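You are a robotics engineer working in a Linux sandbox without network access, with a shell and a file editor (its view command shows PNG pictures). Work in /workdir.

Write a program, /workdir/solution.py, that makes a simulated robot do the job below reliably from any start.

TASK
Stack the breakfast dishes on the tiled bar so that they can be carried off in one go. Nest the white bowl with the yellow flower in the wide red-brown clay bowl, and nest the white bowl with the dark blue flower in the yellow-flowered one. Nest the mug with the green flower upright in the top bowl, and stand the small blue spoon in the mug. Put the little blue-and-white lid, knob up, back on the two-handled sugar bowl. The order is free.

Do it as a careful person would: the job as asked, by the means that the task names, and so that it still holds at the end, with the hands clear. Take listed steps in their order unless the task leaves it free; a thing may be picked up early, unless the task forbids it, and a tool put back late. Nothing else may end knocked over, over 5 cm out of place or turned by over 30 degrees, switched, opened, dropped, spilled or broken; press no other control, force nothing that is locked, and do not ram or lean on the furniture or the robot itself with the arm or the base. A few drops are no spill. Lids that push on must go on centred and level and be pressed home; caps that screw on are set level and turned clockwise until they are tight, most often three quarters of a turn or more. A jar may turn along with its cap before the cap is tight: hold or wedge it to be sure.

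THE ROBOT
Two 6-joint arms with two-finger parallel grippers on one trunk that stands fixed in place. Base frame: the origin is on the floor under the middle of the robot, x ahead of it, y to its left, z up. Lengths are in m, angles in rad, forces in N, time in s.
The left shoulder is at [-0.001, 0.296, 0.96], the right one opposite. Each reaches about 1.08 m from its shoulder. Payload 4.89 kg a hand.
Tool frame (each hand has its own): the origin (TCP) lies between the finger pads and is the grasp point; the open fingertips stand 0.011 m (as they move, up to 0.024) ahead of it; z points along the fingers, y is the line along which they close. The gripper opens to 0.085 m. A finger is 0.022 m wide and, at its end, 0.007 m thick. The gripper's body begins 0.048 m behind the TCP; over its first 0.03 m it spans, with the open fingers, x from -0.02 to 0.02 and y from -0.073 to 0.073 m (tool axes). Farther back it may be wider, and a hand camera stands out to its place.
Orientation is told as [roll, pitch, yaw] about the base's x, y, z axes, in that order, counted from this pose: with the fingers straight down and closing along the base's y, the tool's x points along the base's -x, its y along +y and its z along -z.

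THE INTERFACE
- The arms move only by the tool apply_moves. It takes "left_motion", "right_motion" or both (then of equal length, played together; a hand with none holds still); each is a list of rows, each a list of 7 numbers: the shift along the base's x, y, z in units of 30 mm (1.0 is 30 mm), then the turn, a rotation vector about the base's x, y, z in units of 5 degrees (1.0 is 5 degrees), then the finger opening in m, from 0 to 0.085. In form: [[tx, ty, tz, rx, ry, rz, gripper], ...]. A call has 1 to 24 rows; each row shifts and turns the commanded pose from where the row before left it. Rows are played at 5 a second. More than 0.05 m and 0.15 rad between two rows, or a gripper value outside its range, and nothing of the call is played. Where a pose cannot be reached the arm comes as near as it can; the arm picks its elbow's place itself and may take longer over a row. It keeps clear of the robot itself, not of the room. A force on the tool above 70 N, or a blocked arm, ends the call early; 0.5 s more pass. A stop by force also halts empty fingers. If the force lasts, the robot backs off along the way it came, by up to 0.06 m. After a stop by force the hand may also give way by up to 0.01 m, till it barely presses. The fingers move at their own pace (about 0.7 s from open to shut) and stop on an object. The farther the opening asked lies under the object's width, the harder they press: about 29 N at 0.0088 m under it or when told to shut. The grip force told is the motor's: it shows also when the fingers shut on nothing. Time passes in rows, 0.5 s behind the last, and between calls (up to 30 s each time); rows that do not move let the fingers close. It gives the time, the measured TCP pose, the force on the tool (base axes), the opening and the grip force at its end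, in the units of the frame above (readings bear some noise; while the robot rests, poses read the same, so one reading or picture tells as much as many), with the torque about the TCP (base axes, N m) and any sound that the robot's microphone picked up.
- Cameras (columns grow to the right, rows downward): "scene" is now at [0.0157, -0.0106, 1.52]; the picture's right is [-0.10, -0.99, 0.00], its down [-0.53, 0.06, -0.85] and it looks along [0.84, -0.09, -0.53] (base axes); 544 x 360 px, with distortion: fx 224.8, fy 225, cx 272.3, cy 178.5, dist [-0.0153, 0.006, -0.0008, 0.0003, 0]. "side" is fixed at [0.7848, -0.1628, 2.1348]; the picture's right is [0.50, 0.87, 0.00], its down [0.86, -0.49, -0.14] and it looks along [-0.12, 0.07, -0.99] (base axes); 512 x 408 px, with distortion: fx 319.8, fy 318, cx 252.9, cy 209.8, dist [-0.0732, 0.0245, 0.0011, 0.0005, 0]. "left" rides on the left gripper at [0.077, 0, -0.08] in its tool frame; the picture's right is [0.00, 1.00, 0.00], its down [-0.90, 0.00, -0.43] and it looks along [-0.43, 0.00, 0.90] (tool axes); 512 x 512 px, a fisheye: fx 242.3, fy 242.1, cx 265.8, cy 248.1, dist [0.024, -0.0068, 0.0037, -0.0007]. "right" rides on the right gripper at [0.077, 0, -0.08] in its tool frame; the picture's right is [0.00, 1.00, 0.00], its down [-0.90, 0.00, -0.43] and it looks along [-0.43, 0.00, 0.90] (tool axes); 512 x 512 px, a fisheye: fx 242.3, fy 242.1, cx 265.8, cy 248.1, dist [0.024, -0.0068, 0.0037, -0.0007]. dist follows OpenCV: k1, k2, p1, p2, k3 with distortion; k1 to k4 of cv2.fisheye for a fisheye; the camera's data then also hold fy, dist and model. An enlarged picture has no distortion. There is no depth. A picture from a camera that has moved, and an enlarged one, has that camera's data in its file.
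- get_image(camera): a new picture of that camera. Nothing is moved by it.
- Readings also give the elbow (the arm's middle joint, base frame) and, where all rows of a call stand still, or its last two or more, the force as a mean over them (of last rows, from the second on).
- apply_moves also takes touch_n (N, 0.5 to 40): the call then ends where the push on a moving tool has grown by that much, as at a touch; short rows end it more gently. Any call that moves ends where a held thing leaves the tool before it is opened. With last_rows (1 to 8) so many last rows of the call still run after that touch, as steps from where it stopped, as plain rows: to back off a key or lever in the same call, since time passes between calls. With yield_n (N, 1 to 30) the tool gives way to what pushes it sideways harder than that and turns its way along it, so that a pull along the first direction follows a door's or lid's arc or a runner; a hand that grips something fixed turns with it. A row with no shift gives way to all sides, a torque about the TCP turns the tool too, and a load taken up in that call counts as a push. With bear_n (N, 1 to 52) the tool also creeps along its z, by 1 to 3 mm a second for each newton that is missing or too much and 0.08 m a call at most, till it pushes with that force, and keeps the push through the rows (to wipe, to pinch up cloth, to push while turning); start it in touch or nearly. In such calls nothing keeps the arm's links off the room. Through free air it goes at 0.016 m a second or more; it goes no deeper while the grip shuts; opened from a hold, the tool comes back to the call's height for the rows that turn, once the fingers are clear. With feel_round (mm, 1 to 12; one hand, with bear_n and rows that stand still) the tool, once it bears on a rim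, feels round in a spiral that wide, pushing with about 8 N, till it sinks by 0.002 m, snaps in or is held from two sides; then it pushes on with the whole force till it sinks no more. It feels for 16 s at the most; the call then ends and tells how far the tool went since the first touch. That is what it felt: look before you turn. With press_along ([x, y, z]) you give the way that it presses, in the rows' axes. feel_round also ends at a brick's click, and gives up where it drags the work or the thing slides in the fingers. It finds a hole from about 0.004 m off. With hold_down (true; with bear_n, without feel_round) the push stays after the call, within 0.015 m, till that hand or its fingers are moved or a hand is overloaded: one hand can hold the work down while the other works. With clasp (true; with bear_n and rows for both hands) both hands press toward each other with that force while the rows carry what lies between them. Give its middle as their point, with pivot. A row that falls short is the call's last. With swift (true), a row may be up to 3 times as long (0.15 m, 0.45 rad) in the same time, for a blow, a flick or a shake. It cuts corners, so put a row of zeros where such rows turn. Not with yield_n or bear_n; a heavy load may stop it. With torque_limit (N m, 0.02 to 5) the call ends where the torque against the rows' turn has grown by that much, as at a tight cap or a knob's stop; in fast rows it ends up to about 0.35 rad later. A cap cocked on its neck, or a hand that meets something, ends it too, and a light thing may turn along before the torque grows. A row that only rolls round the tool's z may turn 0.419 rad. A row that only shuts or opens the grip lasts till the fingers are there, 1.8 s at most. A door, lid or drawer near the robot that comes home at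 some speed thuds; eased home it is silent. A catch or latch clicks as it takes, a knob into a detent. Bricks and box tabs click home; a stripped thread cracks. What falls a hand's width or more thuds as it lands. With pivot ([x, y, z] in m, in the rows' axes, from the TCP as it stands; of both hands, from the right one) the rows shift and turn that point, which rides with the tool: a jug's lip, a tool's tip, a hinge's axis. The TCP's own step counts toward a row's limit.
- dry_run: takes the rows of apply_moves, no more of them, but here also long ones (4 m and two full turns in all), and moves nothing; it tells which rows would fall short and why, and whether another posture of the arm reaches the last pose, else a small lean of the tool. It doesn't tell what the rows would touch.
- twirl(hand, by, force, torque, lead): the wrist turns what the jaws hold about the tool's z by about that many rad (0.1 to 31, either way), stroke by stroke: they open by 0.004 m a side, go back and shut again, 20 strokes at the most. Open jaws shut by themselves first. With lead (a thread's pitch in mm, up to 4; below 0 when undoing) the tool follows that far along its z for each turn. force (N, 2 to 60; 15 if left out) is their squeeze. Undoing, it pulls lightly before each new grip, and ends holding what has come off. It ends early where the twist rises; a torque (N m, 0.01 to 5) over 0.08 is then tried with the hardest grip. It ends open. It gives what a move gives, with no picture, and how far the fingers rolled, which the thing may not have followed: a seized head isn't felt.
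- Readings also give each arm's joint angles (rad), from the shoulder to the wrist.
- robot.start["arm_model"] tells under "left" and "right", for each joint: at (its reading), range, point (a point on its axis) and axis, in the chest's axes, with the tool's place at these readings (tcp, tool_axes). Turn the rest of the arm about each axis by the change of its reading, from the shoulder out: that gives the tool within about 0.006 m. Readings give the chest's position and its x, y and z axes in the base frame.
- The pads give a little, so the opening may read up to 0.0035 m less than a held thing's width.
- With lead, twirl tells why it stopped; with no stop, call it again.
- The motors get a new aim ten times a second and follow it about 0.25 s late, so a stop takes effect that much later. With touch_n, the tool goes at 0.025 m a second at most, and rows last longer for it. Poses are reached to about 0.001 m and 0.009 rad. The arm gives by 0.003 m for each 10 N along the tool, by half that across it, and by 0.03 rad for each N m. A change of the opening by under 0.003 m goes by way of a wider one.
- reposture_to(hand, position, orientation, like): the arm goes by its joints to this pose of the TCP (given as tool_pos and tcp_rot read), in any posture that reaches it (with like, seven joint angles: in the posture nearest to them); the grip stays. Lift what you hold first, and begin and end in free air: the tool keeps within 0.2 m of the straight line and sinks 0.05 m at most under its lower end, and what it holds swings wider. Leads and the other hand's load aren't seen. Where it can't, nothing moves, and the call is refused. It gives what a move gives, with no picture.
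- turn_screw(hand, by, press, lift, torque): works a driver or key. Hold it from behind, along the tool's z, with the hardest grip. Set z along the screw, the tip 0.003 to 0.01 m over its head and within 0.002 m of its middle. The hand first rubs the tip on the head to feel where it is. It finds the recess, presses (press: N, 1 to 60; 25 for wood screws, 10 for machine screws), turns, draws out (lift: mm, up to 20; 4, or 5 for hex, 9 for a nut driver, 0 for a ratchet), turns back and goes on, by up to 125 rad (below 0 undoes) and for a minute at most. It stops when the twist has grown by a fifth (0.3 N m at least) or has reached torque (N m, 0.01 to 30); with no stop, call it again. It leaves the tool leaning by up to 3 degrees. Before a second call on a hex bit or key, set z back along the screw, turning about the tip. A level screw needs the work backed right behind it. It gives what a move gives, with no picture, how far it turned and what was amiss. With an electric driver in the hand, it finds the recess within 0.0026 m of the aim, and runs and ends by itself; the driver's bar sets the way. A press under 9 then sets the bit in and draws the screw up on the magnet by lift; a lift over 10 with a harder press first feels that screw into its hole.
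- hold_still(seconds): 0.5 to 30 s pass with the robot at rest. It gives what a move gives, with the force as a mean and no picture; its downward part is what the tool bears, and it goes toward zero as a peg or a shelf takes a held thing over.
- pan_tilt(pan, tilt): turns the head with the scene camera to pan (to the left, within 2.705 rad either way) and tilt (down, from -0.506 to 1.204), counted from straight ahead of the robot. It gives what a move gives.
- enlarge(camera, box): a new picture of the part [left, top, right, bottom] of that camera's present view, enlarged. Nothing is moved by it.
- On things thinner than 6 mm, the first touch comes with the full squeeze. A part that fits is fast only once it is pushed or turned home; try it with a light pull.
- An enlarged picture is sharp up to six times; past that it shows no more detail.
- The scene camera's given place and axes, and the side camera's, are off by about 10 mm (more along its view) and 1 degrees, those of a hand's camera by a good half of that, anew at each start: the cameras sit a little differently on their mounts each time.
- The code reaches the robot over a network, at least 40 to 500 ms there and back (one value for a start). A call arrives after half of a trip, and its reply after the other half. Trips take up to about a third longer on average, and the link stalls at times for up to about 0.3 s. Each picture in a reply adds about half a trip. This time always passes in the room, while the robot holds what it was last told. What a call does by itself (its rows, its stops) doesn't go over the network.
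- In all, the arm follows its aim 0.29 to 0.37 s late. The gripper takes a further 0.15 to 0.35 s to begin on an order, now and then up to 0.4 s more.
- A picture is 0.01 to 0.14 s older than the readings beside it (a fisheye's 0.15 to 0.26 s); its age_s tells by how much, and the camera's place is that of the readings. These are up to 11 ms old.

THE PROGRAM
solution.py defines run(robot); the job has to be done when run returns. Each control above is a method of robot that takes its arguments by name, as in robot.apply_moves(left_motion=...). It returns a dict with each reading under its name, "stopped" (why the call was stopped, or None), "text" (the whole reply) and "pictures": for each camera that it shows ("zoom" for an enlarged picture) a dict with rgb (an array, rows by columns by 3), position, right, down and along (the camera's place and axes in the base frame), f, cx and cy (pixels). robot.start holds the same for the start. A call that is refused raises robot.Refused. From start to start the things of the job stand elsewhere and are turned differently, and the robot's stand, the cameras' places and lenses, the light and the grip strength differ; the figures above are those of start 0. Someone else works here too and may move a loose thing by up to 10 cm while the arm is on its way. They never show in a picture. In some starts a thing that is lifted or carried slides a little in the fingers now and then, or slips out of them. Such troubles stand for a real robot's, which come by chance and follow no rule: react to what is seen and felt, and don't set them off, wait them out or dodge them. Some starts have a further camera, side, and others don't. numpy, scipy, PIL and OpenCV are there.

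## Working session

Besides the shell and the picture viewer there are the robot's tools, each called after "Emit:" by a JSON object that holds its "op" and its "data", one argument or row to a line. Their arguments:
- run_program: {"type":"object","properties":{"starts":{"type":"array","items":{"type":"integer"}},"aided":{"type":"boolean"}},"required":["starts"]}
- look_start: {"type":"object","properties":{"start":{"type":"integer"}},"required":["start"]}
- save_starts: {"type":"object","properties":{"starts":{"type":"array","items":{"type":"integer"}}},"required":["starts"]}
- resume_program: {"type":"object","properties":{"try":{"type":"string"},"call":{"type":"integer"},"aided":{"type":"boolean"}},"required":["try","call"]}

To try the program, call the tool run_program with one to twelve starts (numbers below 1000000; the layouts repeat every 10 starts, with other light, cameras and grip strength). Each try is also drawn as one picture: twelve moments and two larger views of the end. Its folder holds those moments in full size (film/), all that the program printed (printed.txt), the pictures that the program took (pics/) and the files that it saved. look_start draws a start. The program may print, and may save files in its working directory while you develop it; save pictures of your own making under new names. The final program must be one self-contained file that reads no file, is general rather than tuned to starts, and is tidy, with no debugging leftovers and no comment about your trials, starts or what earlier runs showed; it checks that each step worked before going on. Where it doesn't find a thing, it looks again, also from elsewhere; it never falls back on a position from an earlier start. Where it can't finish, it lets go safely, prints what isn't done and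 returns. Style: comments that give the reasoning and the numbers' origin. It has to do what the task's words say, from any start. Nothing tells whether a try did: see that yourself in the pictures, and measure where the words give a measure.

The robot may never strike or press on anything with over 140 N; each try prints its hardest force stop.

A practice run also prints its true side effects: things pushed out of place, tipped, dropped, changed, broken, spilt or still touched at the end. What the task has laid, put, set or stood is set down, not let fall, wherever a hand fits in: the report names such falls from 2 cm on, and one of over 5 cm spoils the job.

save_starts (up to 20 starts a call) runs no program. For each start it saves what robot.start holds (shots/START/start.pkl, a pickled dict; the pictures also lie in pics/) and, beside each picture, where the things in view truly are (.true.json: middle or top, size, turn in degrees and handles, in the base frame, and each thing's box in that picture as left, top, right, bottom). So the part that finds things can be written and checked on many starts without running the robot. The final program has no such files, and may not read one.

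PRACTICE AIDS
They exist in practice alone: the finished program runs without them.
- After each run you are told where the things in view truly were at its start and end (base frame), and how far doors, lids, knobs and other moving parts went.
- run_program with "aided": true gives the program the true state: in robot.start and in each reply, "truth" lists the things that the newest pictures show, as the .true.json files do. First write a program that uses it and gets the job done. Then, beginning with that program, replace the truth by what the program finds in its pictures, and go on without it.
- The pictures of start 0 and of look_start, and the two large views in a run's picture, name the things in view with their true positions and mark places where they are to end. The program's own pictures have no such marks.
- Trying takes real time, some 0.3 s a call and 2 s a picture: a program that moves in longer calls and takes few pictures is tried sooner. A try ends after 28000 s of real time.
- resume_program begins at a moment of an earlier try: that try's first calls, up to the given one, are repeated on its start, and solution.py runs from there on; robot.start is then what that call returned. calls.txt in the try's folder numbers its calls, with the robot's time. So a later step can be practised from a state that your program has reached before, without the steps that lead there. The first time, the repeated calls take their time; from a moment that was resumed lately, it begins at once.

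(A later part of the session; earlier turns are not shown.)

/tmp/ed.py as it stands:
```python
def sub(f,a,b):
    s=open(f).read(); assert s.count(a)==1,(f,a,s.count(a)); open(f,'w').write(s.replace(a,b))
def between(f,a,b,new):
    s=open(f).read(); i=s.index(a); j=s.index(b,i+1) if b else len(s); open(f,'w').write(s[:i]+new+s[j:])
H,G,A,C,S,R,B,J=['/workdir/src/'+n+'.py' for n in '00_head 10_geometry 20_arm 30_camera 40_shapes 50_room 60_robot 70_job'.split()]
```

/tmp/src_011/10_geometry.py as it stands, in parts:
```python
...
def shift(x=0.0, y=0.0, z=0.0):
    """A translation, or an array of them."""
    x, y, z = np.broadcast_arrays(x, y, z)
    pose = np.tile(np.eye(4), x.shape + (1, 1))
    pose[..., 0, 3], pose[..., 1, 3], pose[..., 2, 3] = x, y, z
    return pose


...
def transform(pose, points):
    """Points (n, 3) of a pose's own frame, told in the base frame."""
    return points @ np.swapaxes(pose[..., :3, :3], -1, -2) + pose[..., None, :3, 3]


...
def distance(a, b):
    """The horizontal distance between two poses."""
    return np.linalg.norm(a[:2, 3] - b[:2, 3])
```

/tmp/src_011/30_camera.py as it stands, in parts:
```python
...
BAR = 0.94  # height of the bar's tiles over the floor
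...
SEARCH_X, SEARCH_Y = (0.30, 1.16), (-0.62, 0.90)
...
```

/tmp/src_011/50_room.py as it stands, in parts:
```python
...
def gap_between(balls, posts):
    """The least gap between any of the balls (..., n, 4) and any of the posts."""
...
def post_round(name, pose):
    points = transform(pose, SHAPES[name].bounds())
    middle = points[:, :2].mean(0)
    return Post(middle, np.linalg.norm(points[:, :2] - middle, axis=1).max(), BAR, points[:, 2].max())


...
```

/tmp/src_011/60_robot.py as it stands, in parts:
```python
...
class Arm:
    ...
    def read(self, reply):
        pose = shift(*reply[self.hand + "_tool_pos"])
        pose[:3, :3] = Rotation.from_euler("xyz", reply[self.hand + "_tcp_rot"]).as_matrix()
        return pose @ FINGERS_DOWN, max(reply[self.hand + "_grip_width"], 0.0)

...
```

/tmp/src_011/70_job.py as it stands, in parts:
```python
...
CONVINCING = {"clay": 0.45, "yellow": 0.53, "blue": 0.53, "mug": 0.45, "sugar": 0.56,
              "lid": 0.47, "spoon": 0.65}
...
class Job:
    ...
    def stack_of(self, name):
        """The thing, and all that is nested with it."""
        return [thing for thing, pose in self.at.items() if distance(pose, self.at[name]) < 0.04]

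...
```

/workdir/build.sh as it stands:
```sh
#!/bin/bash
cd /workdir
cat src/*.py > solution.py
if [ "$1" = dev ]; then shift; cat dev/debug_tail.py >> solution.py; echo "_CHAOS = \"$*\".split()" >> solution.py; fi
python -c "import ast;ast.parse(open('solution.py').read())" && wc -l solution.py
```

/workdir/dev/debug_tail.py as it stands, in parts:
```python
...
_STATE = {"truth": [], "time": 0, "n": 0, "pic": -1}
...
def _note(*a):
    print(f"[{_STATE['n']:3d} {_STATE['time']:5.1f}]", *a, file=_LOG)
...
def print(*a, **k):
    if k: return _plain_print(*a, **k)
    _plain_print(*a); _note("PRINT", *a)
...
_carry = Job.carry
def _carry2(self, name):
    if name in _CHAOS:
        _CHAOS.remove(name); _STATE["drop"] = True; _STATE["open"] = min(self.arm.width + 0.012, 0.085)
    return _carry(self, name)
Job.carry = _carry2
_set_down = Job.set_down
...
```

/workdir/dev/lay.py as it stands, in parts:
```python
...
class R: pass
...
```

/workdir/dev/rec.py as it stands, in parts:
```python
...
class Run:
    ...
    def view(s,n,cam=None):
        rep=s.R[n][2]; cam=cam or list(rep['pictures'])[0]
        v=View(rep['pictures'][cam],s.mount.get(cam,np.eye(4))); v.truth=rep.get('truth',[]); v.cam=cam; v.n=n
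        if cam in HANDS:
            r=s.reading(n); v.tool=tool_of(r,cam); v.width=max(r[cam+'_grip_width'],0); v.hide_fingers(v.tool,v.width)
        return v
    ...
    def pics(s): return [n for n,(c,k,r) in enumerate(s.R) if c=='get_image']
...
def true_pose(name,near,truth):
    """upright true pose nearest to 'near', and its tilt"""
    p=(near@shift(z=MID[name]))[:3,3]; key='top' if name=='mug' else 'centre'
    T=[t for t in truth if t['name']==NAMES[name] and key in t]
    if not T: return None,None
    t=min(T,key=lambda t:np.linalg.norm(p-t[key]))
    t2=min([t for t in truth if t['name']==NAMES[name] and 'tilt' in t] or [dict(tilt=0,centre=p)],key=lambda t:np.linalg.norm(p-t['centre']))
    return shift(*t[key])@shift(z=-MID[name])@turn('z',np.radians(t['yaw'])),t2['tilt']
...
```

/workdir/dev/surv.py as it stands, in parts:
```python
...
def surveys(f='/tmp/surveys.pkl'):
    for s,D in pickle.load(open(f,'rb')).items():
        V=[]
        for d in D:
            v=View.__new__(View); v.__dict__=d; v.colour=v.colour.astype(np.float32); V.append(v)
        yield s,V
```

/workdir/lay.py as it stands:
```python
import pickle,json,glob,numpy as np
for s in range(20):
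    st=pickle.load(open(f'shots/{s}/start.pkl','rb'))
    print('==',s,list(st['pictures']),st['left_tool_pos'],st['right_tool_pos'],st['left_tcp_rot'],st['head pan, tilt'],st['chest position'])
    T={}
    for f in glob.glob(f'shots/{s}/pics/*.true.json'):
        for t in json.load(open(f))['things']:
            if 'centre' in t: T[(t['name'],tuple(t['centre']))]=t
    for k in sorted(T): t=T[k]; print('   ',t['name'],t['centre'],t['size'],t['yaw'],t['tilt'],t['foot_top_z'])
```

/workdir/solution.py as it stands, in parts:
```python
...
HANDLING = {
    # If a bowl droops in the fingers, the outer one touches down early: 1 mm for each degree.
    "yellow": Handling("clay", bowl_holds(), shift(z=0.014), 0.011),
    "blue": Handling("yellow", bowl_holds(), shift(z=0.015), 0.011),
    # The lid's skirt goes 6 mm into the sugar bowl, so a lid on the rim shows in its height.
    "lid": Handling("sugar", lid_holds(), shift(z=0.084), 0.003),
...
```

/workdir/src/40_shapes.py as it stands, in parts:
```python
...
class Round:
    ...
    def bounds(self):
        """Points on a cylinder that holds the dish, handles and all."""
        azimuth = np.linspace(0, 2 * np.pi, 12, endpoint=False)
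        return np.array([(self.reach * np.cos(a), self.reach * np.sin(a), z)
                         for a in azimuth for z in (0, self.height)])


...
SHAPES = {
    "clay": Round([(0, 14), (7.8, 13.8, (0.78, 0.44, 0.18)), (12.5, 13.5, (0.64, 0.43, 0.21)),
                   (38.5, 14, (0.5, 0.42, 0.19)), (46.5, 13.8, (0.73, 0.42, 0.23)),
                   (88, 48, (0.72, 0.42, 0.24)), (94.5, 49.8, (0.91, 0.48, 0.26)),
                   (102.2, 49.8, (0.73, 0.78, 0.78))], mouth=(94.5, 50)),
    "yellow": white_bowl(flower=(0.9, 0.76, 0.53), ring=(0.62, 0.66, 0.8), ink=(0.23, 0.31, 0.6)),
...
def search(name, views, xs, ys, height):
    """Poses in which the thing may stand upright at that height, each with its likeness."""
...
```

```bash
cd /workdir/dev; export OMP_NUM_THREADS=1; (python disp.py 1 4 | cut -c1-200 > /tmp/d1.txt) & (python lying.py 2 6 | cut -c1-200 > /tmp/l2.txt); wait; cat /tmp/d1.txt; grep -v "c0\.[0-9] $" /tmp/l2.txt
```

```text
0 spoon [0.73 0.39] -129 spoon RELAY left True
3 lid [ 0.96 -0.16] -102 lid RELAY right True
6 spoon [0.7  0.28] -88 spoon RELAY left True
5 spoon [0.64 0.36] -135 spoon RELAY left True
3 spoon [0.65 0.47] 176 spoon RELAY left True
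5 197 168.88301348686218
1 [0.69 0.17] yaw 57 ha -60 mouthgap 0.10 az 190 lean 75 mug RELAY left True
9 [0.57 0.06] yaw -142 ha -60 mouthgap 0.03 az 190 lean 75 mug RELAY left True
1 [0.66 0.09] yaw -2 ha 279 mouthgap 0.12 az 160 lean 75 mug RELAY left True
3 [0.73 0.04] yaw 57 ha -60 mouthgap 0.14 az 160 lean 75 mug RELAY left True
4 [0.66 0.29] yaw 19 ha -60 mouthgap 0.08 az 190 lean 75 mug RELAY left True
8 [0.42 0.1 ] yaw -95 ha 101 mouthgap 0.01 az 210 lean 75 mug RELAY left True
2 [0.44 0.52] yaw 26 ha -60 mouthgap 0.07 az 190 lean 75 mug RELAY left True
7 [0.64 0.26] yaw 5 ha 178 mouthgap 0.13 az -1 lean -1 mug NONE
Counter({'ok': 52, 'RELAY': 7, 'NONE': 1}) 86.35798716545105
```

```bash
cd /workdir/dev; cat surv.py; ls; ls ../runs | tail -30
```

```text
from rec import *
VASE={2:(.728,.798),3:(.819,.623),4:(.759,.783),5:(.834,.623),6:(.813,.673),7:(.778,.737),9:(.728,.623)}
def surveys(f='/tmp/surveys.pkl'):
    for s,D in pickle.load(open(f,'rb')).items():
        V=[]
        for d in D:
            v=View.__new__(View); v.__dict__=d; v.colour=v.colour.astype(np.float32); V.append(v)
        yield s,V
base0.py
calib_sift.py
data.py
dbgroute.py
debug_tail.py
disp.py
exp_spoon.py
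lay.py
learn.py
learn_mug.py
lib0.py
lying.py
m0.pkl
mkset.py
mont.py
mounts.pkl
ov.py
prof.py
rec.py
show.py
surv.py
t.py
t.tmp.py
t2.py
t2.tmp.py
takes.py
unwrap.py
008_start31
008_start32
008_start33
008_start34
008_start35
008_start36
008_start37
008_start38
008_start39
009_start33
009_start34
009_start35
010_start42
010_start43
010_start44
010_start45
010_start46
010_start47
011_start43
011_start45
011_start48
011_start49
011_start50
011_start51
012_start52
012_start53
012_start54
012_start55
012_start56
012_start57
```

```bash
cd /workdir/dev; cat rec.py; python - <<'E'
import pickle
D=pickle.load(open('/tmp/surveys.pkl','rb')); print({k:len(v) for k,v in D.items()})
E
```

```text
import sys; sys.path.insert(0,'/workdir/dev')
from data import *
np.set_printoptions(precision=4,suppress=True,linewidth=200)
def stream(f):
    out=[]
    if not os.path.exists(f): return out
    with open(f,'rb') as h:
        while True:
            try: out.append(pickle.load(h))
            except Exception: break
    return out
class Run:
    def __init__(s,name):
        s.dir=glob.glob(f'/workdir/runs/{name}*')[0] if '_' in name else sorted(glob.glob(f'/workdir/runs/*_start{name}'))[-1]
        s.R=stream(s.dir+'/record.pkl'); s.F=stream(s.dir+'/fits.pkl')
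        m=[np.array(l.split('[')[2].split(']')[0].split(),float)/1e3 for l in open(s.dir+'/trace.txt') if '] mount' in l]
        s.mount=dict(zip(HANDS,[nudge(x) for x in m]))
    def reading(s,n):
        while 'left_tool_pos' not in s.R[n][2]: n-=1
        return s.R[n][2]
    def view(s,n,cam=None):
        rep=s.R[n][2]; cam=cam or list(rep['pictures'])[0]
        v=View(rep['pictures'][cam],s.mount.get(cam,np.eye(4))); v.truth=rep.get('truth',[]); v.cam=cam; v.n=n
        if cam in HANDS:
            r=s.reading(n); v.tool=tool_of(r,cam); v.width=max(r[cam+'_grip_width'],0); v.hide_fingers(v.tool,v.width)
        return v
    def fitview(s,f):
        v=s.view(f['pic']); v.clear=np.unpackbits(f['clear']).reshape(v.clear.shape); v.blurred=None; return v
    def pics(s): return [n for n,(c,k,r) in enumerate(s.R) if c=='get_image']
def overlay(v,name,pose,im=None,col=(255,0,255)):
    im=np.clip((masked(v)*.3+v.rgb*.7)*1.2,0,255).astype(np.uint8) if im is None else im
    for p in v.project(transform(pose,SHAPES[name].outline())):
        cv2.circle(im,tuple(np.int32(p*16)),12,col,-1,cv2.LINE_AA,4)
    return im
MID = dict(clay=.025, yellow=.029, blue=.029, mug=.004, sugar=.045, lid=.034, spoon=.002)
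NAMES = dict(clay="clay bowl", yellow="talavera bowl", blue="talavera bowl", mug="talavera mug", sugar="sugar bowl", lid="sugar bowl lid", spoon="enamel spoon")
def true_pose(name,near,truth):
    """upright true pose nearest to 'near', and its tilt"""
    p=(near@shift(z=MID[name]))[:3,3]; key='top' if name=='mug' else 'centre'
    T=[t for t in truth if t['name']==NAMES[name] and key in t]
    if not T: return None,None
    t=min(T,key=lambda t:np.linalg.norm(p-t[key]))
    t2=min([t for t in truth if t['name']==NAMES[name] and 'tilt' in t] or [dict(tilt=0,centre=p)],key=lambda t:np.linalg.norm(p-t['centre']))
    return shift(*t[key])@shift(z=-MID[name])@turn('z',np.radians(t['yaw'])),t2['tilt']
def err(name,pose,truth):
    p=(pose@shift(z=MID[name]))[:3,3]; T,tilt=true_pose(name,pose,truth)
    return f"{np.round((p-(T@shift(z=MID[name]))[:3,3])*1e3,1)} tilt {np.degrees(tilt_of(pose)):.1f}/{tilt}"
{30: 9, 31: 9, 32: 9, 33: 9, 34: 9, 35: 9, 36: 9, 37: 9, 38: 9, 39: 9, 42: 15, 43: 15, 44: 15, 45: 15, 46: 15, 47: 15}
```

```bash
cd /workdir/dev; cat > chk_search.py <<'E'
from lay import *
for run in sys.argv[1:]:
    r=Run(run); P=r.pics(); L=[];Rr=[]
    for n in P:
        cam=list(r.R[n][2]['pictures'])[0]
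        if cam=='scene': break
        (L if cam=='left' else Rr).append(r.view(n))
    V=L[0:5]+Rr[0:2]; truth=[t for v in V for t in v.truth]; out=[]; t0=time.time()
    for name in SHAPES:
        fits=search(name,V,SEARCH_X,SEARCH_Y,BAR); fits.sort(key=lambda f:-f[1])
        if not fits: out.append(name+' NONE'); continue
        p,l=fits[0]; T,_=true_pose(name,p,truth); e=distance(p,T)*1e3
        other=max([f[1] for f in fits if distance(f[0],T)>.02],default=0)
        out.append(f"{name[:3]} {l:.2f}/{other:.2f} e{e:.0f}"+('!!!' if e>6 or l<.9*CONVINCING[name] else ''))
    print(run[4:],len(L),len(Rr),' '.join(out),f'{time.time()-t0:.0f}s',flush=True)
E
export OMP_NUM_THREADS=1; python chk_search.py 010_start42 010_start43 010_start44 010_start45 010_start46 010_start47 011_start48 011_start49 > /tmp/o1.txt 2>&1 & python chk_search.py 011_start50 011_start51 012_start52 012_start53 012_start54 012_start55 012_start56 012_start57 > /tmp/o2.txt 2>&1; wait; cat /tmp/o1.txt /tmp/o2.txt
```

```text
Still running in the background as job /tmp/bash_jobs.1000/3a111433f3c0 (pid 6056).
```

```bash
cat /tmp/o1.txt /tmp/o2.txt
```

```text
start42 7 5 cla 0.75/0.00 e1 yel 0.84/0.00 e1 blu 0.82/0.00 e1 mug 0.67/0.18 e2 sug 0.70/0.30 e3 lid 0.55/0.00 e1 spo 0.80/0.28 e3 86s
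start43 7 5 cla 0.70/0.00 e1 yel 0.82/0.00 e1 blu 0.62/0.36 e0 mug 0.62/0.18 e2 sug 0.67/0.00 e1 lid 0.61/0.00 e1 spo 0.93/0.34 e2 91s
start44 7 5 cla 0.77/0.00 e1 yel 0.76/0.00 e0 blu 0.77/0.00 e0 mug 0.56/0.09 e0 sug 0.70/0.00 e0 lid 0.59/0.00 e0 spo 0.94/0.35 e1 102s
start45 7 5 cla 0.74/0.00 e1 yel 0.82/0.00 e1 blu 0.73/0.39 e2 mug 0.62/0.23 e1 sug 0.71/0.00 e1 lid 0.64/0.15 e1 spo 0.92/0.35 e1 104s
start46 7 5 cla 0.77/0.00 e0 yel 0.82/0.00 e1 blu 0.84/0.00 e1 mug 0.66/0.19 e1 sug 0.68/0.00 e1 lid 0.63/0.00 e1 spo 0.91/0.34 e0 100s
start47 7 5 cla 0.79/0.00 e1 yel 0.83/0.00 e1 blu 0.76/0.00 e1 mug 0.66/0.19 e1 sug 0.73/0.00 e1 lid 0.62/0.00 e1 spo 0.91/0.37 e2 93s
start50 7 5 cla 0.77/0.00 e0 yel 0.81/0.00 e1 blu 0.84/0.34 e0 mug 0.64/0.25 e0 sug 0.71/0.00 e0 lid 0.65/0.00 e0 spo 0.90/0.37 e1 86s
start51 7 5 cla 0.78/0.00 e1 yel 0.86/0.00 e1 blu 0.80/0.31 e0 mug 0.70/0.25 e1 sug 0.69/0.00 e0 lid 0.61/0.00 e0 spo 0.85/0.36 e1 89s
start52 7 5 cla 0.75/0.00 e1 yel 0.85/0.00 e0 blu 0.83/0.00 e1 mug 0.70/0.09 e1 sug 0.71/0.00 e1 lid 0.61/0.00 e0 spo 0.77/0.28 e2 102s
start53 7 5 cla 0.72/0.00 e0 yel 0.87/0.00 e1 blu 0.69/0.32 e0 mug 0.68/0.20 e1 sug 0.70/0.00 e0 lid 0.64/0.00 e0 spo 0.93/0.35 e1 104s
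start54 7 5 cla 0.77/0.00 e0 yel 0.87/0.00 e1 blu 0.87/0.00 e1 mug 0.68/0.16 e1 sug 0.70/0.00 e1 lid 0.61/0.21 e0 spo 0.90/0.36 e2 100s
start55 7 5 cla 0.72/0.00 e0 yel 0.80/0.00 e1 blu 0.72/0.35 e1 mug 0.61/0.19 e1 sug 0.68/0.00 e0 lid 0.60/0.17 e1 spo 0.91/0.36 e1 96s
```

```bash
kill -- -$(cat /tmp/bash_jobs.1000/3a111433f3c0/pid); cd /workdir && python - <<'E'
exec(open('/tmp/ed.py').read())
sub('/workdir/dev/debug_tail.py',"""    return _carry(self, name)
""","""    elif "t" + name in _CHAOS:  # believe the target to be where it is not: as if it had been moved
        _CHAOS.remove("t" + name); target = HANDLING[name].target; group = self.stack_of(target)
        others = self.ornaments + [post_round(n, q) for n, q in self.at.items() if n not in group]
        for _ in range(100):
            a = _STATE["rng"].uniform(0, 7); d = shift(*(_STATE["rng"].uniform(.05, .1) * np.array([np.cos(a), np.sin(a)])))
            p = transform(d @ self.at[group[0]], SHAPES[group[0]].bounds())
            if gap_between(np.c_[p, 0 * p[:, 0]], others) > .02 and (d @ self.at[target])[0, 3] > .45:
                for n in group: self.at[n] = d @ self.at[n]
                _note("CHAOS target", target, np.round(d[:2, 3], 3)); break
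    return _carry(self, name)
""")
E
./build.sh dev mug tyellow tlid tspoon
```

```text
1685 solution.py
```

Emit:
{"op": "run_program", "data": {
  "starts": [58,59,60,61,62,63],
  "aided": true
}}

```text
start 58: the program ran to its end; ended at 423 s after 142 calls; force stops 0; side effects: talavera mug tipped; picture: runs/013_start58/film.png
truly, at the start (base frame, m): talavera bowl middle [0.539, -0.295, 0.969], turned -12.0 degrees; talavera bowl middle [0.792, -0.294, 0.969], turned -16.0 degrees; talavera mug middle [0.426, 0.112, 0.986], turned 97.0 degrees; enamel spoon middle [0.553, 0.155, 0.942], turned -121.0 degrees; talavera mug top [0.428, 0.095, 0.944], turned 97.0 degrees; sugar bowl lid middle [0.679, -0.108, 0.974], turned 133.0 degrees; sugar bowl middle [0.962, 0.261, 0.985], turned 179.0 degrees; clay bowl middle [0.445, -0.089, 0.965], turned 91.0 degrees
truly, at the end (base frame, m): talavera bowl middle [0.443, -0.086, 0.983], turned -13.0 degrees; talavera bowl middle [0.439, -0.089, 0.998], turned 31.0 degrees; talavera mug middle [0.45, -0.091, 1.043], turned 1.0 degrees; enamel spoon middle [0.553, 0.155, 0.942], turned -121.0 degrees; talavera mug top [0.447, -0.052, 1.021], turned 1.0 degrees; sugar bowl lid middle [0.961, 0.26, 1.058], turned -146.0 degrees; sugar bowl middle [0.962, 0.261, 0.985], turned 179.0 degrees
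Looking round for the clay bowl.
Looking round for the sugar bowl.
Setback: the held thing left the tool (practice drop).
Looking round for the mug.
Looking round for the mug.
Setback: the mug needs another hold to reach its place.
Setback: no hand can get at the mug.
Setback: no hand can get at the mug.
Setback: no hand can get at the mug.
Setback: no hand can get at the mug.
Setback: no hand can get at the mug.
Setback: no hand can get at the mug.
Setback: no hand can get at the mug.
Setback: no hand can get at the mug.
Setback: no hand can get at the mug.
Setback: no hand can get at the mug.
Done: yellow-flowered bowl to clay bowl.
Done: blue-flowered bowl to yellow-flowered bowl.
Done: lid to sugar bowl.
NOT done: mug to blue-flowered bowl.
NOT done: spoon to mug.

start 59: the program crashed; ended at 2167 s after 481 calls; force stops 0; side effects: enamel spoon is still touched; picture: runs/013_start59/film.png
truly, at the start (base frame, m): talavera bowl middle [0.5, -0.34, 0.969], turned 75.0 degrees; talavera bowl middle [0.965, -0.309, 0.969], turned -40.0 degrees; talavera mug middle [0.541, 0.131, 0.986], turned -94.0 degrees; enamel spoon middle [0.415, 0.508, 0.942], turned -55.0 degrees; talavera mug top [0.542, 0.148, 0.944], turned -94.0 degrees; sugar bowl lid middle [0.833, -0.103, 0.974], turned 106.0 degrees; sugar bowl middle [0.816, 0.162, 0.985], turned 40.0 degrees; clay bowl middle [0.464, -0.113, 0.965], turned -88.0 degrees; ceramic elephant middle [0.726, 0.453, 1.041], turned -66.0 degrees
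truly, at the end (base frame, m): talavera bowl middle [0.432, -0.087, 0.983], turned 133.0 degrees; talavera bowl middle [0.432, -0.084, 0.998], turned -48.0 degrees; talavera mug middle [0.446, -0.073, 1.031], turned 41.0 degrees; enamel spoon middle [0.617, -0.163, 0.942], turned -110.0 degrees; talavera mug top [0.432, -0.084, 0.989], turned 41.0 degrees; sugar bowl lid middle [0.816, 0.162, 1.058], turned 126.0 degrees; sugar bowl middle [0.816, 0.162, 0.985], turned 40.0 degrees; clay bowl middle [0.431, -0.087, 0.965], turned -79.0 degrees
etback: the blue-flowered bowl does not sit in the fingers as it should.
Looking round for the sugar bowl.
Setback: the held thing left the tool (practice drop).
Looking round for the mug.
Looking round for the mug.
Setback: the mug is not near its last place.
Looking round for the mug.
Looking round for the mug.
The spoon did not touch down in its seat.
Looking round for the mug.
Setback: the mug is not near its last place.
Looking round for the mug.
Looking round for the mug.
Setback: the mug is not near its last place.
Looking round for the mug.
Looking round for the mug.
Setback: the mug is not near its last place.
Looking round for the mug.
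Looking round for the mug.
Setback: the mug is not near its last place.
Looking round for the mug.
Looking round for the mug.
Setback: the mug is not near its last place.
Looking round for the mug.
Looking round for the mug.
Setback: the mug is not near its last place.
Traceback (most recent call last):
  File "solution.py", line 1682, in run
    _run(_Robot(robot))
    ~~~~^^^^^^^^^^^^^^^
  File "solution.py", line 1573, in run
    Job(robot).work()
    ~~~~~~~~~~~~~~~^^
  File "solution.py", line 1564, in work
    self.attempt(self.step, due[0])
    ~~~~~~~~~~~~^^^^^^^^^^^^^^^^^^^
  File "solution.py", line 1544, in attempt
    self.recover()
    ~~~~~~~~~~~~^^
  File "solution.py", line 1512, in recover
    return self.set_down(pose[:2, 3])
           ~~~~~~~~~~~~~^^^^^^^^^^^^^
  File "solution.py", line 1675, in _set_down2
    name = self.around; _note("SETDOWN", name); _set_down(self, near); _note("  set at", np.round(self.at[name][:3, 3], 3))
                                                ~~~~~~~~~^^^^^^^^^^^^
  File "solution.py", line 1502, in set_down
    self.let_go(goal)
    ~~~~~~~~~~~^^^^^^
  File "solution.py", line 1475, in let_go
    self.arm.loosen(self.hold.release)
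    ~~~~~~~~~~~~~~~^^^^^^^^^^^^^^^^^^^
  File "solution.py", line 1071, in loosen
    self.play(steps)
    ~~~~~~~~~^^^^^^^
  File "solution.py", line 1015, in play
    reply = self.robot.apply_moves(**{self.hand + "_motion": rows}, **options)
  File "solution.py", line 1593, in call
    if _STATE["n"] > 480: raise SystemError("call limit")
                          ^^^^^^^^^^^^^^^^^^^^^^^^^^^^^^^
SystemError: call limit

start 60: the program ran to its end; ended at 476 s after 177 calls; force stops 0; side effects: none; picture: runs/013_start60/film.png
truly, at the start (base frame, m): talavera bowl middle [0.583, -0.306, 0.969], turned 35.0 degrees; talavera bowl middle [0.972, -0.276, 0.969], turned -37.0 degrees; talavera mug middle [0.47, 0.206, 0.986], turned -172.0 degrees; enamel spoon middle [0.664, 0.338, 0.942], turned -129.0 degrees; talavera mug top [0.487, 0.209, 0.944], turned -172.0 degrees; sugar bowl lid middle [0.94, -0.026, 0.974], turned -15.0 degrees; sugar bowl middle [0.922, 0.153, 0.985], turned -34.0 degrees; clay bowl middle [0.598, -0.053, 0.965], turned 18.0 degrees
truly, at the end (base frame, m): talavera bowl middle [0.599, -0.055, 0.983], turned 45.0 degrees; talavera bowl middle [0.597, -0.057, 0.998], turned -16.0 degrees; talavera mug middle [0.61, -0.046, 1.031], turned 42.0 degrees; enamel spoon middle [0.605, -0.064, 1.045], turned 151.0 degrees; talavera mug top [0.596, -0.057, 0.989], turned 42.0 degrees; sugar bowl lid middle [0.921, 0.153, 1.058], turned 5.0 degrees; sugar bowl middle [0.922, 0.153, 0.985], turned -34.0 degrees
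Looking round for the clay bowl.
Looking round for the sugar bowl.
Setback: the held thing left the tool (practice drop).
Looking round for the mug.
Looking round for the mug.
Looking round for the mug.
Done: yellow-flowered bowl to clay bowl.
Done: blue-flowered bowl to yellow-flowered bowl.
Done: lid to sugar bowl.
Done: mug to blue-flowered bowl.
Done: spoon to mug.

start 61: the program ran to its end; ended at 807 s after 321 calls; force stops 0; side effects: none; picture: runs/013_start61/film.png
truly, at the start (base frame, m): talavera bowl middle [0.514, -0.31, 0.969], turned 178.0 degrees; talavera bowl middle [0.923, -0.308, 0.969], turned -117.0 degrees; talavera mug middle [0.659, 0.198, 0.986], turned 26.0 degrees; enamel spoon middle [0.552, 0.242, 0.942], turned 83.0 degrees; talavera mug top [0.643, 0.19, 0.944], turned 26.0 degrees; sugar bowl lid middle [0.905, -0.069, 0.974], turned -66.0 degrees; sugar bowl middle [0.994, 0.22, 0.985], turned 90.0 degrees; clay bowl middle [0.543, -0.029, 0.965], turned 17.0 degrees
truly, at the end (base frame, m): talavera bowl middle [0.543, -0.029, 0.983], turned -172.0 degrees; talavera bowl middle [0.543, -0.028, 0.998], turned -88.0 degrees; talavera mug middle [0.559, -0.024, 1.031], turned 14.0 degrees; enamel spoon middle [0.548, -0.037, 1.045], turned 128.0 degrees; talavera mug top [0.543, -0.028, 0.989], turned 14.0 degrees; sugar bowl lid middle [0.757, 0.084, 0.974], turned -67.0 degrees; sugar bowl middle [0.994, 0.22, 0.985], turned 90.0 degrees
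Looking round for the clay bowl.
Setback: the lid needs another hold to reach its place.
Setback: the lid needs another hold to reach its place.
Setback: the lid needs another hold to reach its place.
Setback: the lid needs another hold to reach its place.
Setback: the lid needs another hold to reach its place.
Setback: the lid needs another hold to reach its place.
Setback: the lid needs another hold to reach its place.
Setback: the lid needs another hold to reach its place.
Setback: the lid needs another hold to reach its place.
Setback: the lid needs another hold to reach its place.
Setback: the lid needs another hold to reach its place.
Setback: the lid needs another hold to reach its place.
Setback: the held thing left the tool (practice drop).
Looking round for the mug.
Looking round for the mug.
Done: yellow-flowered bowl to clay bowl.
Done: blue-flowered bowl to yellow-flowered bowl.
NOT done: lid to sugar bowl.
Done: mug to blue-flowered bowl.
Done: spoon to mug.

start 62: the program ran to its end; ended at 668 s after 215 calls; force stops 0; side effects: none; picture: runs/013_start62/film.png
truly, at the start (base frame, m): talavera bowl middle [0.507, -0.23, 0.969], turned -59.0 degrees; talavera bowl middle [0.962, -0.083, 0.969], turned -95.0 degrees; talavera mug middle [0.464, 0.529, 0.986], turned 123.0 degrees; enamel spoon middle [0.507, 0.696, 0.942], turned 114.0 degrees; talavera mug top [0.473, 0.514, 0.944], turned 123.0 degrees; sugar bowl lid middle [0.733, 0.017, 0.974], turned 123.0 degrees; sugar bowl middle [0.973, 0.247, 0.985], turned 85.0 degrees; clay bowl middle [0.464, 0.099, 0.965], turned 0.0 degrees
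truly, at the end (base frame, m): talavera bowl middle [0.463, 0.099, 0.983], turned -89.0 degrees; talavera bowl middle [0.464, 0.1, 0.998], turned -65.0 degrees; talavera mug middle [0.468, 0.117, 1.031], turned 78.0 degrees; enamel spoon middle [0.456, 0.093, 1.045], turned 50.0 degrees; talavera mug top [0.465, 0.099, 0.989], turned 78.0 degrees; sugar bowl lid middle [0.972, 0.246, 1.058], turned 144.0 degrees; sugar bowl middle [0.973, 0.247, 0.985], turned 85.0 degrees
Looking round for the clay bowl.
Looking round for the sugar bowl.
Setback: the sugar bowl is not near its last place.
Looking round for the sugar bowl.
Setback: the held thing left the tool (practice drop).
Looking round for the mug.
Looking round for the mug.
Setback: the mug is not near its last place.
Looking round for the mug.
Done: yellow-flowered bowl to clay bowl.
Done: blue-flowered bowl to yellow-flowered bowl.
Done: lid to sugar bowl.
Done: mug to blue-flowered bowl.
Done: spoon to mug.

start 63: the program ran to its end; ended at 750 s after 312 calls; force stops 0; side effects: none; picture: runs/013_start63/film.png
truly, at the start (base frame, m): talavera bowl middle [0.625, -0.32, 0.969], turned -5.0 degrees; talavera bowl middle [1.04, -0.299, 0.969], turned 51.0 degrees; talavera mug middle [0.688, 0.18, 0.986], turned -45.0 degrees; enamel spoon middle [0.588, 0.431, 0.942], turned 176.0 degrees; talavera mug top [0.676, 0.192, 0.944], turned -45.0 degrees; sugar bowl lid middle [0.931, -0.096, 0.974], turned -102.0 degrees; sugar bowl middle [0.973, 0.194, 0.985], turned 167.0 degrees; clay bowl middle [0.664, -0.113, 0.965], turned -83.0 degrees
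truly, at the end (base frame, m): talavera bowl middle [0.666, -0.121, 0.983], turned -10.0 degrees; talavera bowl middle [0.664, -0.124, 0.998], turned 69.0 degrees; talavera mug middle [0.673, -0.139, 1.031], turned -58.0 degrees; enamel spoon middle [0.67, -0.131, 1.045], turned 126.0 degrees; talavera mug top [0.663, -0.125, 0.989], turned -58.0 degrees; sugar bowl lid middle [0.788, 0.077, 0.974], turned -81.0 degrees; sugar bowl middle [0.973, 0.194, 0.985], turned 167.0 degrees
Looking round for the clay bowl.
Setback: the lid needs another hold to reach its place.
Looking round for the lid.
Setback: the lid needs another hold to reach its place.
Setback: the lid needs another hold to reach its place.
Setback: the lid needs another hold to reach its place.
Setback: the lid needs another hold to reach its place.
Setback: the lid needs another hold to reach its place.
Setback: the lid needs another hold to reach its place.
Setback: the lid needs another hold to reach its place.
Setback: the lid needs another hold to reach its place.
Setback: the lid needs another hold to reach its place.
Setback: the lid needs another hold to reach its place.
Setback: the lid needs another hold to reach its place.
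Setback: the held thing left the tool (practice drop).
Looking round for the mug.
Looking round for the mug.
Looking round for the spoon.
Done: yellow-flowered bowl to clay bowl.
Done: blue-flowered bowl to yellow-flowered bowl.
NOT done: lid to sugar bowl.
Done: mug to blue-flowered bowl.
Done: spoon to mug.
```

```bash
cd /workdir/runs; grep -h "CHAOS" 013_start*/trace.txt; echo; awk '/CHAOS drop/{p=1} p' 013_start58/trace.txt | grep -v "rows" | cut -c1-170 | head -40
```

```text
[ 38 126.8] CHAOS target clay [ 0.054 -0.021]
[ 83 215.2] CHAOS target sugar [-0.048 -0.072]
[109 271.8] CHAOS drop at row 8 of 13
[ 37 136.1] CHAOS target clay [ 0.02  -0.053]
[116 321.7] CHAOS target sugar [-0.032 -0.041]
[141 382.5] CHAOS drop at row 4 of 14
[196 644.8] CHAOS target mug [0.021 0.064]
[ 38 123.6] CHAOS target clay [-0.011 -0.086]
[ 86 217.5] CHAOS target sugar [-0.006  0.053]
[111 267.5] CHAOS drop at row 5 of 16
[160 406.4] CHAOS target mug [0.022 0.076]
[ 39 132.3] CHAOS target clay [-0.016 -0.075]
[ 87 230.3] CHAOS target sugar [0.06  0.039]
[256 600.2] CHAOS drop at row 2 of 14
[303 711.4] CHAOS target mug [-0.046  0.064]
[ 38 126.9] CHAOS target clay [0.054 0.082]
[ 86 220.1] CHAOS target sugar [ 0.027 -0.065]
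[128 305.8] CHAOS drop at row 6 of 20
[169 414.3] CHAOS target mug [ 0.089 -0.025]
[ 39 127.7] CHAOS target clay [0.023 0.049]
[ 86 220.8] CHAOS target sugar [ 0.07  -0.051]
[269 609.4] CHAOS drop at row 11 of 16
[291 680.2] CHAOS target mug [0.044 0.025]

[109 271.8] CHAOS drop at row 8 of 13
[111 277.8] PRINT Setback: the held thing left the tool (practice drop).
[114 284.0] PRINT Looking round for the mug.
[118 288.1]   fit best_fits mug 0.65 at [ 0.4462 -0.0456  1.0193] tilt 75.7 ERR [ 1.1 -0.5  0.3] truetilt 76
[118 288.1]   fit best_fits mug 0.58 at [ 0.444  -0.1371  1.045 ] tilt 107.3 ERR [ -1.  -84.3  23.8] truetilt 76
[118 288.1]   fit best_fits mug 0.62 at [ 0.4459 -0.0457  1.0189] tilt 75.6 ERR [ 0.9 -0.6 -0.1] truetilt 76
[118 288.1]   fit best_fits mug 0.65 at [ 0.446  -0.0455  1.0194] tilt 75.8 ERR [ 1.  -0.4  0.4] truetilt 76
[118 288.1]   fit best_fits mug 0.58 at [ 0.4444 -0.1371  1.0451] tilt 107.4 ERR [ -0.5 -84.3  24. ] truetilt 76
[118 288.1]   fit locate mug 0.25 at [ 0.4233 -0.0779  0.9877] tilt 17.9 ERR [-20.8 -28.1 -28.5] truetilt 76
[118 288.1] SEATED mug False [30.7 30.7 33.6] 75.7
[118 288.1] HOLD mug right lean 78 rel 13 az 173 handle 80 joints [-0.1  0.1  2.   1.   0.4 -0.8]
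[121 326.6]   fit sight mug 0.13 at [ 0.4463 -0.0442  1.0169] tilt 73.7 ERR [ 1.2  0.9 -2. ] truetilt 76
[121 326.6] PRINT Looking round for the mug.
[125 334.2]   fit best_fits mug 0.65 at [ 0.4441 -0.0436  1.019 ] tilt 75.7 ERR [-1.   1.6  0. ] truetilt 76
[125 334.2]   fit best_fits mug 0.57 at [ 0.4423 -0.135   1.0435] tilt 106.7 ERR [ -2.6 -82.2  22.4] truetilt 76
[125 334.2]   fit best_fits mug 0.40 at [ 0.4494 -0.0541  0.9782] tilt 86.0 ERR [  4.2  -9.1 -41.5] truetilt 76
[125 334.2]   fit best_fits mug 0.65 at [ 0.4441 -0.0436  1.019 ] tilt 75.8 ERR [-1.   1.6 -0. ] truetilt 76
[125 334.2]   fit best_fits mug 0.58 at [ 0.4429 -0.135   1.0424] tilt 106.0 ERR [ -2.  -82.1  21.3] truetilt 76
[125 334.2]   fit locate mug 0.65 at [ 0.4448 -0.0434  1.0189] tilt 76.2 ERR [-0.3  1.8 -0.1] truetilt 76
[126 369.2] HOLD mug right lean 68 rel 13 az -137 handle 170 joints [-0.1 -0.1  2.1  1.4  0.5  1.8]
[129 377.3]   fit sight mug 0.64 at [ 0.4434 -0.043   1.0175] tilt 75.6 ERR [-1.7  2.1 -1.5] truetilt 76
[132 382.9]   fit sight mug 0.60 at [ 0.4432 -0.0422  1.0168] tilt 76.7 ERR [-1.9  2.9 -2.3] truetilt 76
[136 389.1]   fit look mug 0.59 at [ 0.4421 -0.0413  1.0419] tilt 75.4 ERR [ 5.8  2.8 -9.1] truetilt 77
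[136 389.1]   fit look mug 0.76 at [ 0.4362 -0.0398  1.046 ] tilt 78.3 ERR [ 0.1  4.3 -5.2] truetilt 77
[136 389.1] SETDOWN mug
[140 412.1]   set at [ 0.436 -0.04   0.94 ]
[140 412.1] PRINT Setback: the mug needs another hold to reach its place.
[140 412.1] SEATED mug False [ 26.9  42.2 -45.6] 78.3
[140 412.1] PRINT Setback: no hand can get at the mug.
[140 412.1] SEATED mug False [ 26.9  42.2 -45.6] 78.3
[140 412.1] PRINT Setback: no hand can get at the mug.
[140 412.1] SEATED mug False [ 26.9  42.2 -45.6] 78.3
[140 412.1] PRINT Setback: no hand can get at the mug.
[140 412.1] SEATED mug False [ 26.9  42.2 -45.6] 78.3
[140 412.1] PRINT Setback: no hand can get at the mug.
[140 412.1] SEATED mug False [ 26.9  42.2 -45.6] 78.3
[140 412.1] PRINT Setback: no hand can get at the mug.
[140 412.1] SEATED mug False [ 26.9  42.2 -45.6] 78.3
[140 412.1] PRINT Setback: no hand can get at the mug.
[140 412.1] SEATED mug False [ 26.9  42.2 -45.6] 78.3
```

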